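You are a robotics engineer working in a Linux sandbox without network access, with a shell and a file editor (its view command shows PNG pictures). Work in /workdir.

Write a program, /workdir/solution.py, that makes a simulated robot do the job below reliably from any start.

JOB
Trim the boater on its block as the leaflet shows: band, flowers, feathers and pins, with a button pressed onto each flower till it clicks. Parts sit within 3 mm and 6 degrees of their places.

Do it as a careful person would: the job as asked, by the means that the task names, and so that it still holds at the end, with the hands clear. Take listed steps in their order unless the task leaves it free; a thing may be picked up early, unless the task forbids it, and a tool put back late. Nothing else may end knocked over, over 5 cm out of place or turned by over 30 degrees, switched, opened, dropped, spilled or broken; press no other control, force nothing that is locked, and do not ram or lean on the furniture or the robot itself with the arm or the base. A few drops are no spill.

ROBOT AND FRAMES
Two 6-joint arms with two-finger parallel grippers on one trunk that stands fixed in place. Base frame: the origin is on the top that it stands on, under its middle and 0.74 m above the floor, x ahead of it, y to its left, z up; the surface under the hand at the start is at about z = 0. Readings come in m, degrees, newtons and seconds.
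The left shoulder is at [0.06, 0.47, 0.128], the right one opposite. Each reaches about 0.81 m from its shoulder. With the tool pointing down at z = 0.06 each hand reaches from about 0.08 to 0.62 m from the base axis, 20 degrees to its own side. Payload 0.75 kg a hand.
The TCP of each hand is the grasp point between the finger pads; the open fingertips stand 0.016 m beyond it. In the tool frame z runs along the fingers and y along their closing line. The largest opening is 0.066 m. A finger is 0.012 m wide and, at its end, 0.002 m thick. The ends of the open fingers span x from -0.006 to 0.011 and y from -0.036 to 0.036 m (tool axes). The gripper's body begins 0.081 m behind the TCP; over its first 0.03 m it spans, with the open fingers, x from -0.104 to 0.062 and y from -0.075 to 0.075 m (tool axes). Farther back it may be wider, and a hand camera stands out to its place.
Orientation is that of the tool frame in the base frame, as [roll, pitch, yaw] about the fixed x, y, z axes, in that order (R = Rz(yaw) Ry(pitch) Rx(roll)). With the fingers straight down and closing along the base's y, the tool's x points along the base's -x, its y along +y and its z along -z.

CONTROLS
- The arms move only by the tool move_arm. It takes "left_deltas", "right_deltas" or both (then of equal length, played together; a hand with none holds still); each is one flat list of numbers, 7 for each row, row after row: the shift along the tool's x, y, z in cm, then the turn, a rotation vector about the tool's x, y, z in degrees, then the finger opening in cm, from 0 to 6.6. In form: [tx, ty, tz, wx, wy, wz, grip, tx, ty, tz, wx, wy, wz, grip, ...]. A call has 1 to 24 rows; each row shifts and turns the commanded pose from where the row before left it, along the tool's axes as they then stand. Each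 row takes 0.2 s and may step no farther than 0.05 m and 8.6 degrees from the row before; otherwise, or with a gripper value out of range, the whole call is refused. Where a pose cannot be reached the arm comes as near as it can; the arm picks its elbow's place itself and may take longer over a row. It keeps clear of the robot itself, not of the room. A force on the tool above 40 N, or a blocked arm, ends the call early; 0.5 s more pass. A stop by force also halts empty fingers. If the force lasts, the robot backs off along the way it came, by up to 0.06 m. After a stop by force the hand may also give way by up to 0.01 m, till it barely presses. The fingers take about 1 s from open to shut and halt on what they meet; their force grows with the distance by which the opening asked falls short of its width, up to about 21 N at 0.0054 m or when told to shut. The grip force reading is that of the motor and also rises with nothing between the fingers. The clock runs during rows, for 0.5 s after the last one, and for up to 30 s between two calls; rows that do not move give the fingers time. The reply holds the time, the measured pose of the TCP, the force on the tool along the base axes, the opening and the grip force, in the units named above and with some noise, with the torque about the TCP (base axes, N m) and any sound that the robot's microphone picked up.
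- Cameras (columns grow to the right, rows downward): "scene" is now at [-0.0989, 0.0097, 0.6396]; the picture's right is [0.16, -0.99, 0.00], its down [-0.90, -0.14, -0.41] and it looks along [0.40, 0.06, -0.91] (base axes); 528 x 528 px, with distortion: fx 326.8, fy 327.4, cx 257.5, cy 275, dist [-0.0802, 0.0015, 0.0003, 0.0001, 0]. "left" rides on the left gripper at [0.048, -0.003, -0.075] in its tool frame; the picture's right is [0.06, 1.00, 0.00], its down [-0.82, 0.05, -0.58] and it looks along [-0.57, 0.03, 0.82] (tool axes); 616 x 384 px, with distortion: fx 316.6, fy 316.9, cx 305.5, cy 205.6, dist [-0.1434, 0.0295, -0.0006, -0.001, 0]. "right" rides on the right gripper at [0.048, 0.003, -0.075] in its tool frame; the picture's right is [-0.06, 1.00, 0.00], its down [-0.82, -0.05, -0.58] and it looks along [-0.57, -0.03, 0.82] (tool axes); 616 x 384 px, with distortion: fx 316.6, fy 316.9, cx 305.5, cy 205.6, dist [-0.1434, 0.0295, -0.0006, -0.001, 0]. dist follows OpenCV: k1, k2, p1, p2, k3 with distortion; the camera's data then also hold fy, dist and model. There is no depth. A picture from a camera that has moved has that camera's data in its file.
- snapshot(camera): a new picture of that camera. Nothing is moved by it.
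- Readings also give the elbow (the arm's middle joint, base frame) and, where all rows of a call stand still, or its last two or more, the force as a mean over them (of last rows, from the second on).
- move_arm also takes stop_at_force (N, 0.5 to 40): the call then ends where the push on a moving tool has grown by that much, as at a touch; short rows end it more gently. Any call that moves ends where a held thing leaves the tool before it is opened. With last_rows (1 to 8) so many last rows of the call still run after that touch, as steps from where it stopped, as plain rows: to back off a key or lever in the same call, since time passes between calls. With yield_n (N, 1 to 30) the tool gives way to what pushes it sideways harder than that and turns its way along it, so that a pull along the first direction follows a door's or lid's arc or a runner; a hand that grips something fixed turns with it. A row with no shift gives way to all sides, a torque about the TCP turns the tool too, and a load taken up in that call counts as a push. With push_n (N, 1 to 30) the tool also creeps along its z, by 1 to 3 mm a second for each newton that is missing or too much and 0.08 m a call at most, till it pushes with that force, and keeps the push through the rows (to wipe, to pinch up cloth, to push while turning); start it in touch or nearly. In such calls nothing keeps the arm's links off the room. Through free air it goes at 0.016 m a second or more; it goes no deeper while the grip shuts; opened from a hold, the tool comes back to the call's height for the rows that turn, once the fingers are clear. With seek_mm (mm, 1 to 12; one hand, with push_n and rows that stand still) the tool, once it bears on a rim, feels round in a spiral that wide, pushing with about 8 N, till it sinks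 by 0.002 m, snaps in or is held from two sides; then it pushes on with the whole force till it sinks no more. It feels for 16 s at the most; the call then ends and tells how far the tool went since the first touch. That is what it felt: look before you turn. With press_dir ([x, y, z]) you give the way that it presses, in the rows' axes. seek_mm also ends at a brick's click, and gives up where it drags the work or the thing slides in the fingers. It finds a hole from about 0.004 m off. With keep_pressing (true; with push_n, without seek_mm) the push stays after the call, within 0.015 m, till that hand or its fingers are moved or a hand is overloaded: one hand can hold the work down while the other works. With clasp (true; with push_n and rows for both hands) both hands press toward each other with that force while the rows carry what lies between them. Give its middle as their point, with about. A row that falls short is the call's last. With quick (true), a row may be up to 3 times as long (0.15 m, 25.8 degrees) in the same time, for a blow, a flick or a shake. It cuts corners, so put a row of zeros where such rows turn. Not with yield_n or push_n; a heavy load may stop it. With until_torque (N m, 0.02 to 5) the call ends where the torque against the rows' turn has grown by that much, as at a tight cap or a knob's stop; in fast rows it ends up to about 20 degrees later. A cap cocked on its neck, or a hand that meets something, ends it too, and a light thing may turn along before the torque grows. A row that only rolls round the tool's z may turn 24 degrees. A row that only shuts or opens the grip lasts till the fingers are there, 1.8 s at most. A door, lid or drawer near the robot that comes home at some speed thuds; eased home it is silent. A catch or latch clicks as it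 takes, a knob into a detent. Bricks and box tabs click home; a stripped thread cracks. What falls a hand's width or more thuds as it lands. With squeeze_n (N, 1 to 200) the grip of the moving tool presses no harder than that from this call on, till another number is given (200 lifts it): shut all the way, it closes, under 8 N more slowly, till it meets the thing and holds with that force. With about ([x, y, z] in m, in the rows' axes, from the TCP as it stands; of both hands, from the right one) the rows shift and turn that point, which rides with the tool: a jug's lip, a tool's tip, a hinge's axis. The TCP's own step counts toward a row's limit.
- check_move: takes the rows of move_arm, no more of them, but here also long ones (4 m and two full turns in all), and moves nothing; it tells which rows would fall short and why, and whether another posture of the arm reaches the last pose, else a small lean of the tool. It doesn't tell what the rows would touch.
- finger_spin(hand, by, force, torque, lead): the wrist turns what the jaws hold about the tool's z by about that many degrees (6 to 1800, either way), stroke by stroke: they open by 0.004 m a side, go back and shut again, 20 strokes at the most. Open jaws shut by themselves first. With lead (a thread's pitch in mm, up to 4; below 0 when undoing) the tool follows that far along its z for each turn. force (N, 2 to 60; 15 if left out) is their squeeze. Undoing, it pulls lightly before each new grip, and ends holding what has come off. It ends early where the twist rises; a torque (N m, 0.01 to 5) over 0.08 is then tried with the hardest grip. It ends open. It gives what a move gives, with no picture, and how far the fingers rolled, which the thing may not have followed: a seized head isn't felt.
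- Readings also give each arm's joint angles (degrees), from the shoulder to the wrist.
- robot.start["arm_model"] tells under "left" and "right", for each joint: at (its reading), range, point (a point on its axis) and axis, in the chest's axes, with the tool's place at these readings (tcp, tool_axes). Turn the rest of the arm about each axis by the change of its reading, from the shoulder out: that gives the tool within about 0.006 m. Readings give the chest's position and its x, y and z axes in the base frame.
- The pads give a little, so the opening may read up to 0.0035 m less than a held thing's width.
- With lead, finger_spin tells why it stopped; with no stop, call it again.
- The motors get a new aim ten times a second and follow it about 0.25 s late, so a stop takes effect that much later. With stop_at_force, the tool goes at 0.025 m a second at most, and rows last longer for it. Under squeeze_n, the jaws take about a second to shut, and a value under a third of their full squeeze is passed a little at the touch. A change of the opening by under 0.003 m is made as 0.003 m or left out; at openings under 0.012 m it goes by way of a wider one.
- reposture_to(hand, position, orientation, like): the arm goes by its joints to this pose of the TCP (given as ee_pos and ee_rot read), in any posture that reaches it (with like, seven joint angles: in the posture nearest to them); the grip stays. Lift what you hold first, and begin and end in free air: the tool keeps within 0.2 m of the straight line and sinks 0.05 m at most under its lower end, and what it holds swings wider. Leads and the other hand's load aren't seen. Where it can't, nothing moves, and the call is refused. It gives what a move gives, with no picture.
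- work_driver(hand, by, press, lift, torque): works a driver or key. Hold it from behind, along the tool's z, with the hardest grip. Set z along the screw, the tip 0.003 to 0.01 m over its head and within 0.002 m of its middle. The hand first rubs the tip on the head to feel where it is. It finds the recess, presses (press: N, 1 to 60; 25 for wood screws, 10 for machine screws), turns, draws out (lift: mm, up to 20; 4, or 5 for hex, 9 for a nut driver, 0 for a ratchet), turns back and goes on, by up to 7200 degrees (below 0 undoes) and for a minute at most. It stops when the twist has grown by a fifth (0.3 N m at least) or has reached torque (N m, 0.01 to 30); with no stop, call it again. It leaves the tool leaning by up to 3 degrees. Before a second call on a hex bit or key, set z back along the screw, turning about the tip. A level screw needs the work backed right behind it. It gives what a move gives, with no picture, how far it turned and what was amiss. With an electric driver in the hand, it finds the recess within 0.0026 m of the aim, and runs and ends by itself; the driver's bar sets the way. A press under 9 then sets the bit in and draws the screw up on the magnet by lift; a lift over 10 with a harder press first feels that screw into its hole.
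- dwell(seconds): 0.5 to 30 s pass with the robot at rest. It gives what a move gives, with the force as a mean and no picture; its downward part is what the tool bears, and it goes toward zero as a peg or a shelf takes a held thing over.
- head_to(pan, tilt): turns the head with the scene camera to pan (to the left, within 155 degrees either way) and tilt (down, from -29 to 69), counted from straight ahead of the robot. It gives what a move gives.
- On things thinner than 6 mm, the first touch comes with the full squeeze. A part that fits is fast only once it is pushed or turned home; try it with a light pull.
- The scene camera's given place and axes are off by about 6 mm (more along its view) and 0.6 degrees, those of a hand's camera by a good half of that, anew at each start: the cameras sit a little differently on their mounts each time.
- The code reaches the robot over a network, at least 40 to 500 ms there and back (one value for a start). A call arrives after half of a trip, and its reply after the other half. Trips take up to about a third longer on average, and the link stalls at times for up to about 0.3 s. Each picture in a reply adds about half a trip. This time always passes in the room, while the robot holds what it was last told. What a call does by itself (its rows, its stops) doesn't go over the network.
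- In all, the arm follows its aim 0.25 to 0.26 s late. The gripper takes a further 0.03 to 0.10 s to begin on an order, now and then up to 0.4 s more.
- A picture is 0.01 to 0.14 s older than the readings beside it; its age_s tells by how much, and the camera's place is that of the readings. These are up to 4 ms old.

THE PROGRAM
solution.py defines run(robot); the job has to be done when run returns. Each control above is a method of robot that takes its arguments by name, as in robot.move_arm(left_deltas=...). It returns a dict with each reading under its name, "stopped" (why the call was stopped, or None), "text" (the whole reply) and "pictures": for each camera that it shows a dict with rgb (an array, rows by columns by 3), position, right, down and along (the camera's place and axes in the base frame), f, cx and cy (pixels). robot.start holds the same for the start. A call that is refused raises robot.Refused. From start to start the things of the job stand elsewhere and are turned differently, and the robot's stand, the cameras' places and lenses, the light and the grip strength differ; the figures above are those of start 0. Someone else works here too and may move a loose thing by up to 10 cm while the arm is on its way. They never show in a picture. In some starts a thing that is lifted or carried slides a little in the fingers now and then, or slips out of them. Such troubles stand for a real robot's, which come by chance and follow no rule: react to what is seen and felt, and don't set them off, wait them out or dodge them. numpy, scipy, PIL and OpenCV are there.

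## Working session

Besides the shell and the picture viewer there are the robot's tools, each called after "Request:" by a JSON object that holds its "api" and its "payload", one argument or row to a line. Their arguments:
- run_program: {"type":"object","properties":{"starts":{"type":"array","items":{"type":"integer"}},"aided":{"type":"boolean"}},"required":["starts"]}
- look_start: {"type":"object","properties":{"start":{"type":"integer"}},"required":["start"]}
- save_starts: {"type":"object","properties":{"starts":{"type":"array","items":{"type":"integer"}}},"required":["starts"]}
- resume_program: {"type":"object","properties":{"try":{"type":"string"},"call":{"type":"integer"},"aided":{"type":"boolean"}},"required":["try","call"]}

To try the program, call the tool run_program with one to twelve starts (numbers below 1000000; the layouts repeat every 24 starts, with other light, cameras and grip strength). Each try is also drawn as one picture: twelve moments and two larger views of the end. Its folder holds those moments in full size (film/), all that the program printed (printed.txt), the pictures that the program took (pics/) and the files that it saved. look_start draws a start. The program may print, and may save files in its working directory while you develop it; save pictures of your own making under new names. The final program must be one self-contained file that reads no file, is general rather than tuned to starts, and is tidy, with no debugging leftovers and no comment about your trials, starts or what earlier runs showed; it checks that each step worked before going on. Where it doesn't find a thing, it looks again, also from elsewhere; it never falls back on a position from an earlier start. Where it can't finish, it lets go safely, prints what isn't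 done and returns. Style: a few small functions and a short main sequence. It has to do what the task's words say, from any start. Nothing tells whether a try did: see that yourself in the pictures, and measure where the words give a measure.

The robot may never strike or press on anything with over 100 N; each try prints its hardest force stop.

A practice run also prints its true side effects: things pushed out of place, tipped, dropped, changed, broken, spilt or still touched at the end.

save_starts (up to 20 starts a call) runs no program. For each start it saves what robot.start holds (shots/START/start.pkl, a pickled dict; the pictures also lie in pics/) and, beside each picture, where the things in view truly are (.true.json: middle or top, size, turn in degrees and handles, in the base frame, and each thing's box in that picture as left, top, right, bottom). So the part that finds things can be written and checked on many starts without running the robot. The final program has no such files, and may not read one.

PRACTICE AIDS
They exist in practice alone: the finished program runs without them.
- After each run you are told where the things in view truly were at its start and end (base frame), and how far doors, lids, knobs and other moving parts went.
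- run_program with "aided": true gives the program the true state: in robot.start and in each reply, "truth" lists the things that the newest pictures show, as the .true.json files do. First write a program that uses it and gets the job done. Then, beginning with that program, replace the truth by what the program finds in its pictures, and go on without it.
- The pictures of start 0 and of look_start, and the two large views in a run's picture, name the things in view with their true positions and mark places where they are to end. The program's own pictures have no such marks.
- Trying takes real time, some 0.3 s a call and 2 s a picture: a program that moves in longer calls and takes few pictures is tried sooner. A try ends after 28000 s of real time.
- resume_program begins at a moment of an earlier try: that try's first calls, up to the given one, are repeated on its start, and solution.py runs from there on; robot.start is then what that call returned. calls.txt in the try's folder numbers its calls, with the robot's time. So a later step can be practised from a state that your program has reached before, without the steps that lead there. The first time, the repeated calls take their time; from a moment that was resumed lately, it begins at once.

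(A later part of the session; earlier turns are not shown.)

```bash
cd /workdir; wc -l src/*.py; cat dev/mk.sh; cat src/a_geom.py src/b_vision.py src/c_shapes.py
```

```text
  110 src/a_geom.py
  219 src/b_vision.py
  148 src/c_shapes.py
  341 src/d_arm.py
  195 src/e_survey.py
  156 src/f_parts.py
  130 src/f_strays.py
  143 src/g_plan.py
  499 src/h_work.py
 1941 total
#!/bin/bash
# development build; "final" leaves the hooks out
cd /workdir
python3 - "$@" <<'P'
import glob,sys
text='\n\n\n'.join(open(f).read().strip('\n') for f in sorted(glob.glob('src/[a-z]_*.py')))+'\n'
for extra in sys.argv[1:]:
    if extra!='final': text+='\n'+open(extra).read()
if 'final' not in sys.argv: text+=open('dev/hook.py').read()
open('solution.py','w').write(text)
P
"""Trim a boater as its leaflet shows: band, flowers, press buttons, pins, feathers.

Lengths are in millimetres, angles in degrees, poses are 4 x 4 matrices. The arms' readings
are some degrees off, so every picture is used to refine one joint estimate of the arms' errors
and of the parts' poses, by laying the parts' known outlines on the edges in the picture.
"""
from collections import namedtuple
from contextlib import suppress
from functools import partial
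from operator import itemgetter

import cv2
import numpy as np
from scipy.spatial import ConvexHull
from scipy.spatial.transform import Rotation

norm = np.linalg.norm
inv = np.linalg.inv
rng = np.random.default_rng(0)


# ---------------------------------------------------------------- geometry

def shift(x=0.0, y=0.0, z=0.0):
    T = np.eye(4)
    T[:3, 3] = x, y, z
    return T


def turn(axis, degrees):
    """Rotation about 'x', 'y' or 'z'; an array of angles gives a stack of poses."""
    i, j = {'x': (1, 2), 'y': (2, 0), 'z': (0, 1)}[axis]
    a = np.radians(degrees)
    T = np.tile(np.eye(4), np.shape(a) + (1, 1))
    T[..., i, i] = T[..., j, j] = np.cos(a)
    T[..., j, i], T[..., i, j] = np.sin(a), -np.sin(a)
    return T


def from_step(step):
    """Pose from a shift and a rotation vector."""
    T = shift(*step[:3])
    T[:3, :3] = cv2.Rodrigues(np.radians(step[3:]).astype(float))[0]
    return T


def to_step(T):
    return np.r_[T[:3, 3], Rotation.from_matrix(T[:3, :3]).as_rotvec(degrees=True)]


def apply(T, points):
    return np.asarray(points) @ np.swapaxes(T[..., :3, :3], -1, -2) + T[..., None, :3, 3]


def place(T):
    return T[..., :3, 3]


def heading(T):
    return np.degrees(np.arctan2(T[1, 0], T[0, 0]))


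def wrap(angle, period=360):
    return (angle + period / 2) % period - period / 2


def hand_pose(point, yaw, tilt=0.0, roll=0.0):
    """Fingers down, then swung by tilt toward yaw; at roll 0 the camera trails behind them."""
    return shift(*point) @ turn('z', yaw) @ turn('y', 180 - tilt) @ turn('z', roll)


# ---------------------------------------------------------------- kinematics

SIDE = {'left': 1, 'right': -1}
JOINT_RANGE = np.array([[-170, 170], [-100, 66], [18, 172], [-170, 170], [12, 122], [-170, 170]])
JOINT_STOPS = JOINT_RANGE + (-3, 3)
UPPER_ARM, FOREARM, HAND = np.hypot(59.5, 300), 300.0, 200.0


def shoulder(side):
    return shift(60, 470 * SIDE[side], 128)


def links(side, q):
    """Poses of elbow and tool for one set of joint angles or a stack of them."""
    q = np.asarray(q).T
    elbow = (shoulder(side) @ turn('z', q[0]) @ turn('y', q[1]) @ shift(59.5, 0, 300)
             @ turn('y', q[2] - 90))
    wrist = elbow @ shift(FOREARM) @ turn('x', q[3]) @ turn('y', q[4]) @ turn('x', q[5])
    return elbow, wrist @ shift(HAND) @ turn('y', 90)


def joints(side, T):
    """Joint angles for one tool pose or a stack; out of reach they are those of the stretched arm."""
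    w = place(T) - HAND * T[..., :3, 2] - place(shoulder(side))
    d, a, b = norm(w, axis=-1), UPPER_ARM, FOREARM
    at_shoulder, at_elbow = np.degrees(np.arccos(np.clip(
        [(a * a + d * d - b * b) / (2 * a * d), (a * a + b * b - d * d) / (2 * a * b)], -1, 1)))
    waist = np.degrees(np.arctan2(w[..., 1], w[..., 0]))
    lift = 78.78 - np.degrees(np.arcsin(w[..., 2] / d)) - at_shoulder
    bend = 191.22 - at_elbow
    M = np.moveaxis(turn('y', 90 - lift - bend) @ turn('z', -waist) @ T @ turn('y', -90), (-2, -1), (0, 1))
    wrist = np.arctan2([M[1, 0], np.hypot(M[1, 0], M[2, 0]), M[0, 1]], [-M[2, 0], M[0, 0], M[0, 2]])
    return np.stack([waist, lift, bend, *np.degrees(wrist)], -1)


def joint_margin(q):
    return np.minimum(q - JOINT_RANGE[:, 0], JOINT_RANGE[:, 1] - q).min(-1)


# ---------------------------------------------------------------- estimation

class Belief:
    """A joint Gaussian over named blocks of small corrections."""

    def __init__(self):
        self.mean, self.cov, self.slots = np.zeros(0), np.zeros((0, 0)), {}

    def __getitem__(self, name):
        return self.mean[self.slots[name]]

    def fade(self, name, sigma, keep=0.0):
        """Add a block, or let it drift: it keeps that share and tends to a spread of sigma."""
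        if name not in self.slots:
            self.slots[name] = np.arange(len(sigma)) + len(self.mean)
            self.mean, self.cov = np.pad(self.mean, (0, len(sigma))), np.pad(self.cov, (0, len(sigma)))
        k = self.slots[name]
        self.mean[k] *= keep
        self.cov[k] *= keep
        self.cov[:, k] *= keep
        self.cov[k, k] += np.square(sigma) * (1 - keep * keep)

    def loosen(self, name, sigma):
        k = self.slots[name]
        self.cov[k, k] += np.square(sigma)

    def slope(self, pose):
        """pose() and its derivative by every correction, as steps in its own frame."""
        T, J = pose(), np.zeros((6, len(self.mean)))
        back = inv(T)
        for k in range(len(self.mean)):
            self.mean[k] += 1e-3
            D = back @ pose()
            self.mean[k] -= 1e-3
            J[:, k] = np.r_[place(D), np.degrees([D[2, 1], D[0, 2], D[1, 0]])] / 1e-3
        return T, J


class View:
    """A picture, with a function that gives its camera's believed pose."""

    def __init__(self, camera, picture, pose, covers=()):
        self.camera = camera
        self.rgb, self.pose, self.covers = picture['rgb'].astype(np.float32), pose, covers
        self.focus = np.array([picture['f'], picture.get('fy', picture['f'])])
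        self.middle = np.array([picture['cx'], picture['cy']])
        self.dist = np.array(picture.get('dist', np.zeros(5)), float)
        self.size = np.array(self.rgb.shape[1::-1])

    def pixels(self, points):
        """Pixels of points that are given in the camera's frame."""
        xy = np.clip(points[..., :2] / np.maximum(points[..., 2:], 1), -1.6, 1.6)
        k1, k2, p1, p2 = self.dist[:4]
        r2 = (xy * xy).sum(-1, keepdims=True)
        xy = xy * (1 + k1 * r2 + k2 * r2 * r2 + 2 * (xy @ [p2, p1])[..., None]) + r2 * [p2, p1]
        return xy * self.focus + self.middle

    def project(self, points):
        return self.pixels(apply(inv(self.pose()), points))

    def on_plane(self, pixels, height):
        """The points at that height which show at these pixels."""
        xy = (np.reshape(pixels, (-1, 1, 2)) - self.middle) / self.focus
        xy = cv2.undistortPoints(xy, np.eye(3), self.dist)[:, 0]
        T = self.pose()
        rays = np.c_[xy, np.ones(len(xy))] @ T[:3, :3].T
        return place(T) + rays * (height - T[2, 3]) / np.minimum(rays[:, 2:], -1e-3)

    def colours(self, pixels):
        p = pixels.astype(np.float32)
        return cv2.remap(self.rgb, p[..., 0], p[..., 1], cv2.INTER_LINEAR, borderMode=cv2.BORDER_REPLICATE)


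# A shape is a list of layers, the foremost first. A layer is the union of convex pieces (point
# clouds) or, if it is a hole, what they have in common. tint is a colour direction, or either of
# two, in which its inside outshines its outside; or ANY; or HIDES, if it only covers those behind.
# A layer that is nearly round is not trusted to tell the yaw.
Layer = namedtuple('Layer', 'tint pieces hole round', defaults=[False, False])
Outline = namedtuple('Outline', 'points normals tints layers')
ANY, HIDES = (0, 0, 0), None


def silhouette(piece):
    """Corners of a convex piece's silhouette (camera frame) and its sides' outward normals."""
    piece = piece[piece[:, 2] > 10]
    xy = (piece[:, :2] / piece[:, 2:]).astype(np.float32)
    order = cv2.convexHull(xy, returnPoints=False)[:, 0] if len(xy) > 2 else []
    if len(order) < 3:
        return None
    corners = piece[np.r_[order, order[0]]]
    flat = corners[:, :2] / corners[:, 2:]
    sides = np.diff(flat, axis=0)
    lengths = norm(sides, axis=1) + 1e-12
    return corners, flat, sides[:, ::-1] * [1, -1] / lengths[:, None], lengths


def outside(hull, points):
    """How far points lie outside a silhouette, in focal lengths."""
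    _, flat, normals, _ = hull
    return (points[:, :2] / points[:, 2:] @ normals.T - (flat[:-1] * normals).sum(1)).max(1)


def outline(view, shape, T):
    """Points along the edges of a shape that has the pose T in the camera's frame, as far as
    neither the shape itself nor the view's covers hide them."""
    pixel = 1 / view.focus[0]
    front, found = [h for h in map(silhouette, view.covers) if h], []
    for number, layer in enumerate(shape):
        hulls = [h for h in (silhouette(apply(T, p)) for p in layer.pieces) if h]
        for hull in hulls if layer.tint is not HIDES else ():
            corners, _, normals, lengths = hull
            arc = np.r_[0, np.cumsum(lengths)]
            count = int(np.clip(arc[-1] / (4 * pixel), 10, 3000))
            along = np.interp((np.arange(count) + 0.5) / count * arc[-1], arc, np.arange(len(arc)))
            k = along.astype(int)
            points = corners[k] + (along - k)[:, None] * (corners[k + 1] - corners[k])
            shown = np.flatnonzero((abs(view.pixels(points) - view.size / 2) < view.size / 2 - 4).all(1))
            shown = shown[::1 + len(shown) // 150]
            points, k, seen = points[shown], k[shown], np.full(len(shown), True)
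            for other in front:
                seen &= outside(other, points) > 2.5 * pixel
            for other in hulls:
                if other is not hull:
                    seen &= outside(other, points) * (-1 if layer.hole else 1) > 0.5 * pixel
            found.append((points[seen], normals[k][seen], np.broadcast_to(layer.tint, (seen.sum(), 2, 3)),
                          np.full(seen.sum(), number)))
        front += [] if layer.hole else hulls
    return Outline(*map(np.concatenate, zip(*found))) if found else Outline([], [], [], [])


def contrast(inside, beyond, tints):
    """Strength of the edges between these colours, relative to their brightness."""
    step = inside - beyond
    signed = (step[..., None, :] * tints).sum(-1).max(-1)
    strength = np.where(tints.any((-2, -1)), signed, norm(step, axis=-1) / np.sqrt(3))
    return strength / (20 + (inside + beyond).mean(-1) / 2)


def edge_offsets(view, edges, reach):
    """Distance along each normal to the best edge within reach pixels, and its strength."""
    steps = np.arange(-reach - 1.5, reach + 1.6, 0.5)
    across = view.pixels(edges.points)[:, None] + steps[:, None] * edges.normals[:, None]
    sideways = edges.normals[:, None, ::-1] * [1, -1]
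    profile = sum(view.colours(across + k * sideways) for k in (-1, 0, 1)) / 3
    mean = profile.mean(1, keepdims=True)
    half = (profile[:, :-4] - profile[:, 4:]) / 2
    strength, steps = contrast(mean + half, mean - half, edges.tints[:, None]), steps[2:-2]
    before, here, after = strength[:, :-2], strength[:, 1:-1], strength[:, 2:]
    peaks = np.where((here >= before) & (here > after), here, 0)
    best = np.arange(len(peaks)), np.argmax(peaks * np.exp(-(steps[1:-1] / reach) ** 2), 1)
    curve = np.minimum(before - 2 * here + after, -1e-9)[best]
    return steps[1:-1][best[1]] + np.clip(0.25 * (before - after)[best] / curve, -0.5, 0.5), peaks[best]


def edge_scores(view, at, out, tints):
    """How much, up to 1, these pixels look like edges that run square to `out`."""
    along = out[:, ::-1] * [1, -1]
    score = contrast(view.colours(at - out), view.colours(at + out), tints)
    score -= contrast(view.colours(at - along), view.colours(at + along), np.array([ANY]))
    return np.clip(score / 0.25, -0.2, 1)


def best_shift(view, edges, spread):
    """The shift in the picture, of that covariance, that puts an outline on the most edges; and its score."""
    reach = np.clip(3 * np.sqrt(np.diag(spread)), 2, 60)
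    grid = np.stack(np.meshgrid(*(np.arange(-r, r + 1, 1.5) for r in reach)), -1).reshape(-1, 2)
    points, normals, tints, _ = (field[::1 + len(field) // 90] for field in edges)
    score = edge_scores(view, view.pixels(points) + grid[:, None], 1.5 * normals, tints).mean(1)
    score -= 0.006 * (grid @ inv(spread + np.eye(2)) * grid).sum(1)
    return grid[score.argmax()], score.max()


def pixel_slopes(view, points, T):
    """Derivatives of the points' pixels by a step of the pose T that carries them."""
    steps = [T @ from_step(1e-2 * unit) @ inv(T) for unit in np.eye(6)]
    return np.stack([view.pixels(apply(S, points)) - view.pixels(points) for S in steps], -1) / 1e-2


def fit(belief, view, shape, pose, least=0.5, hidden=None):
    """Lay a shape, believed at pose(), on the picture and return the share of its outline that
    was found. The belief is updated only if that share is at least `least`."""
    def relative():
        return inv(view.pose()) @ pose()

    prior, share = belief.mean.copy(), 0.0
    for stage, reach in enumerate((None, 10, 10, 7, 5, 3.5, 2.5, 2)):
        T, J = belief.slope(relative) if stage in (0, 3) else (relative(), J)
        edges = outline(view, shape, T)
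        if hidden and len(edges.points):
            seen = ~hidden(edges.points)
            edges = Outline(*(field[seen] for field in edges))
        if len(edges.points) < 8:
            share = 0.0
            break
        slopes, spread = pixel_slopes(view, edges.points, T), J @ belief.cov @ J.T
        slopes[np.array([layer.round for layer in shape])[edges.layers], :, 5] = 0
        if reach is None:
            A = slopes.mean(0)
            W, miss = np.eye(2), best_shift(view, edges, A @ spread @ A.T)[0]
        else:
            A = (edges.normals[:, :, None] * slopes).sum(1)
            reach = min(reach, 2 + 3 * np.sqrt((A @ spread * A).sum(1).max()))
            miss, strength = edge_offsets(view, edges, np.ceil(2 * reach) / 2)
            weight = np.clip(strength / 0.1 - 0.3, 0, 1) / (1 + (2 * miss / reach) ** 2) ** 2
            share = np.mean((strength > 0.05) & (abs(miss) < 1.2))
            W = np.diag(weight * min(1, 40 / len(miss)) / 0.4 ** 2)
            for number in set(edges.layers):    # blur makes a whole layer look a little fat or thin
                w = W @ (edges.layers == number)
                W = W - np.outer(w, w) / (w[edges.layers == number].sum() + 1 / 0.3 ** 2)
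        gain = belief.cov @ J.T @ inv(np.eye(6) + A.T @ W @ A @ spread) @ A.T @ W
        belief.mean = prior + gain @ (miss + A @ J @ (belief.mean - prior))
    if share < least or not share:
        belief.mean = prior
    else:
        cov = belief.cov - gain @ A @ J @ belief.cov
        belief.cov = (cov + cov.T) / 2
    return share


# ---------------------------------------------------------------- shapes

def oval(a, b, z, x=0.0, y=0.0):
    t = np.linspace(0, 2 * np.pi, int(10 * np.sqrt(max(a, b))) + 4, endpoint=False)
    return np.c_[x + a * np.cos(t), y + b * np.sin(t), np.full(len(t), z)]


def drum(a, b, bottom, top):
    return np.vstack([oval(a, b, bottom), oval(a, b, top)])


def lathe(*profile, x=0.0, y=0.0):
    """A round piece from pairs of radius and height."""
    return np.vstack([oval(r, r, z, x, y) for r, z in profile])


def block(x, y, z, pitch=1e3):
    """A grid of points that fills the box with these ranges."""
    axes = [np.linspace(a, b, int(abs(b - a) / pitch) + 2) for a, b in (x, y, z)]
    return np.unique(np.stack(np.meshgrid(*axes), -1).reshape(-1, 3), axis=0)


def petals(at, radius, turned, *heights):
    angles = np.radians(np.arange(0, 360, 60) + turned)
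    return [oval(0.85 * at, 0.85 * at, heights[0])] + [
        lathe(*((radius, z) for z in heights), x=at * np.cos(a), y=at * np.sin(a)) for a in angles]


def vane(*stations):
    """A stretch of a feather, from pairs of half width and height; it curves toward y."""
    return np.array([(x, 1.5 + (z - 25) / 47 + ((z - 25) / 42) ** 2 + y, z)
                     for w, z in stations for x in (w, -w) for y in (1.05, -1.05)])


def squashed(shape, direction, ratio):
    S = np.eye(3) + (ratio - 1) * np.outer(direction, direction)
    return [layer._replace(pieces=[piece @ S for piece in layer.pieces]) for layer in shape]


class Solid:
    """A convex obstacle, the hull of some points."""

    def __init__(self, points):
        faces = np.unique(ConvexHull(points).equations[:, :3].round(1), axis=0)
        normals = np.vstack([faces, np.delete(block((-1, 1), (-1, 1), (-1, 1), 2), 13, 0)])
        self.points, self.normals = points, normals / norm(normals, axis=1, keepdims=True)
        self.offsets = (points @ self.normals.T).max(0)
        self.middle = (points.min(0) + points.max(0)) / 2
        self.radius = norm(points - self.middle, axis=1).max()

    def distance(self, points):
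        return (points @ self.normals.T - self.offsets).max(-1)


def solids(*clouds):
    return [Solid(cloud) for cloud in clouds]


BRIGHT, DARK = (1 / 3,) * 3, (-1 / 3,) * 3
GILT, NAVY = ((0, 0, -1), (0.7, 0, -0.7)), np.array([DARK, (-0.3, -0.5, 0.8)])

# The hat's frame lies on the table, x away from the robot. Each flower's colour names its peg.
BRIM_TOP, PEG_TOP, CROWN_TOP = 25.0, 44.3, 88.0
PEGS = {'red': (-60.6, 88.3), 'yellow': (-95.7, 34.2), 'pink': (-95.7, -34.2), 'blue': (-60.6, -88.3)}
CROWN = np.vstack([oval(70, 80, BRIM_TOP), oval(68, 78, 82), oval(65, 75, CROWN_TOP)])
HAT_SOLIDS = solids(drum(127, 137, 21, BRIM_TOP - 1), drum(115, 125, 0, 21), CROWN,
                    *(lathe((3, BRIM_TOP), (3, PEG_TOP), x=x, y=y) for x, y in PEGS.values()))

# The band's x points at its bow. Pins and feathers have their origin where they rest on a rim.
BAND_TOP = 26.0
BOW_TUBES, PLAIN_TUBES = ([(x, y, BAND_TOP) for y in (19, -19)] for x in (94.5, -94.5))
BOW, LUGS = block((82, 108), (-33, 33), (0, BAND_TOP)), block((-101, -82), (-25, 25), (0, BAND_TOP))
WALL, KNOT = np.vstack([oval(83, 73, z)[::3] for z in (3, 13, 23)]), block((90, 104), (-28, 28), (8, 22), 10)
BAND = [Layer(DARK, [oval(3.85, 3.85, z, x, y) for x, y, z in BOW_TUBES + PLAIN_TUBES]),
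        Layer(ANY, [oval(5.6, 5.6, z, x, y) for x, y, z in BOW_TUBES + PLAIN_TUBES]),
        Layer(ANY, [lathe((5.6, 0.2), (5.6, z - 1), x=x, y=y) for x, y, z in PLAIN_TUBES]),
        Layer(HIDES, [BOW]),
        Layer(-NAVY, [oval(81.5, 71.45, BAND_TOP + 0.1), oval(81.5, 71.45, 0.7)], hole=True, round=True),
        Layer(NAVY, [drum(84.45, 74.2, 0.7, BAND_TOP + 0.1)], round=True)]
FLOWER_TOP, BUTTON_TOP = 11.0, 14.0
FLOWER = [Layer(DARK, [oval(3.1, 3.1, FLOWER_TOP)]), Layer(ANY, petals(10.2, 5.6, 0, FLOWER_TOP)),
          Layer(ANY, petals(13.7, 8, 30, 8.1)), Layer(ANY, petals(14.8, 8.6, 0, 4, 0))]
FLOWER_BACK = [Layer(DARK, [oval(3.1, 3.1, 0)]), FLOWER[3], FLOWER[2]]
FLOWER_FACE = lathe((8, 11), (12, 11), (16, 8), (20, 4))
BUTTON = [Layer(GILT, [lathe((8.3, 0), (8.7, 4), (8.85, 8), (8, 11), (5, 13.4), (1, BUTTON_TOP))], round=True)]
BUTTON_BACK = [Layer(DARK, [oval(3.2, 3.2, 0)], round=True), Layer(ANY, [oval(8.3, 8.3, 0)], round=True), *BUTTON]
SHAFT_LENGTH = 21.0
SHAFT = lathe((1, -SHAFT_LENGTH), (2, -18), (2, 0))
PEARL = lathe(*((7.4 * np.cos(t), 33.2 + 8.4 * np.sin(t)) for t in np.linspace(-1.4, 1.4, 11)))
PIN = [Layer(ANY, [PEARL]), Layer(GILT, [lathe((2.9, 0), (2.9, 28)), lathe((4.9, 0), (4.9, 2.6))]),
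       Layer(ANY, [SHAFT])]
FERRULE = lathe((5.1, 0), (5.1, 19.8), (2.5, 24.2))
VANE = [vane((0.4, 25), (4.7, 31), (8.2, 37), (11.5, 49), (12.3, 62)),
        vane((12.3, 62), (10.4, 78), (5.8, 93), (1, 103))]
PLUMES = {colour: [Layer(DARK, [FERRULE]), Layer((tint, DARK), VANE), Layer(ANY, [SHAFT])]
          for colour, tint in (('green', (-0.5, 1, -0.5)), ('purple', (0.5, -1, 0.5)))}

# The holder's x points from its feathers to its pins.
HOLDER_TOP = 28.0
HOLES = {'green feather': -75, 'purple feather': -25, 'first pin': 25, 'second pin': 75}
HOLDER_BLOCK = block((-100, 100), (-25, 25), (0, HOLDER_TOP))
HOLDER = [Layer(((1.5, -1, -0.5), np.divide(BRIGHT, 2)), [HOLDER_BLOCK])]

# A leaflet stands on an easel, whose frame lies at the board's foot; the board leans toward x.
EASEL_WIDTH, EASEL_DEPTH = 420.0, 193.0
BOARD = apply(turn('y', 30), block((-2, 2), (-210, 210), (0, 306)))
FOOT = block((0, EASEL_DEPTH), (-210, 210), (0, 3))
RIBS = [np.array([[x, y + dy, z] for x, z in ((0, 0), (185, 0), (110, 190)) for dy in (-4, 4)]) for y in (-127, 127)]
EASEL = [Layer(ANY, [BOARD, FOOT])]
EASEL_SOLIDS = solids(np.vstack([BOARD, apply(turn('y', 30), block((24, 24), (-210, 210), (14, 250)))]), FOOT, *RIBS)


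def hat_shape(bare_pegs):
    pegs = [lathe((2.4, BRIM_TOP), (2.4, PEG_TOP - 2.4), (1.7, PEG_TOP - 0.7), (0.3, PEG_TOP), x=x, y=y)
            for x, y in bare_pegs]
    return [Layer(HIDES, [CROWN]), Layer(GILT, pegs), Layer((1, 0, 0), [oval(125.1, 135, BRIM_TOP)], round=True)]


# The gripper in the tool's frame. A finger's y counts outward from its pad.
PADS = shift(3, 0, 10)
FINGER_TIP = np.array([[13.9, 16.7, -16], [8.14, 0.13, 16.4], [-1.85, -0.12, 15.3], [-13.4, 3.1, -16]])
FINGER_ROOT = np.array([FINGER_TIP[0], FINGER_TIP[3], [14, 0, -16], [18, 24, -30], [18, 48, -30],
                        [25, 48, -60], [25, 0, -60], [-24, 3, -45], [-24, 48, -45]])
FINGER_SLICES = [block((np.interp(z, (-80, -16, 16), (-25, -13.5, -2.5)), np.interp(z, (-80, -16, 16), (25, 14, 8.5))),
                       (0, np.interp(z, (-80, -30, -16, 16), (26, 24, 17, 2))), (z, z), 14)
                 for z in (16, 8, 0, -8, -16, -28, -42, -58, -74)]
FINGER = np.vstack(FINGER_SLICES)
HOUSING = [block((-32, 32), (-75, 75), (-111, -81), 26), block((-104, -32), (-38, 38), (-140, -96), 26),
           block((35, 64), (-22, 22), (-110, -66), 23), block((-35, 35), (-35, 35), (-230, -140), 46)]
FINGER_SOLIDS, HAND_SOLIDS = solids(np.vstack(FINGER_SLICES[:5]), np.vstack(FINGER_SLICES[4:])), solids(*HOUSING)
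FOREARM_SOLIDS = solids(block((-40, 340), (-40, 40), (-40, 40)))
UPPER_ARM_SOLIDS = solids(block((-100, 0), (-40, 40), (-300, 40)))
STAND_SOLIDS = solids(drum(48, 48, 0, 30), block((-28, 28), (-28, 28), (0, 700)), block((-130, 0), (-30, 30), (500, 700)), *(
    piece + [60, y, 0] for y in (470, -470) for piece in (drum(103, 103, 0, 125), drum(55, 55, 0, 190))))


def finger_frames(width):
    return [np.diag([1.0, sign, 1, 1]) @ shift(0, width / 2) for sign in (1, -1)]


def both_fingers(points, width):
    return [apply(T, points) for T in finger_frames(width)]


def finger_shape(width):
    return [Layer(HIDES, both_fingers(FINGER_ROOT, width)), Layer(DARK, both_fingers(FINGER_TIP, width))]
```

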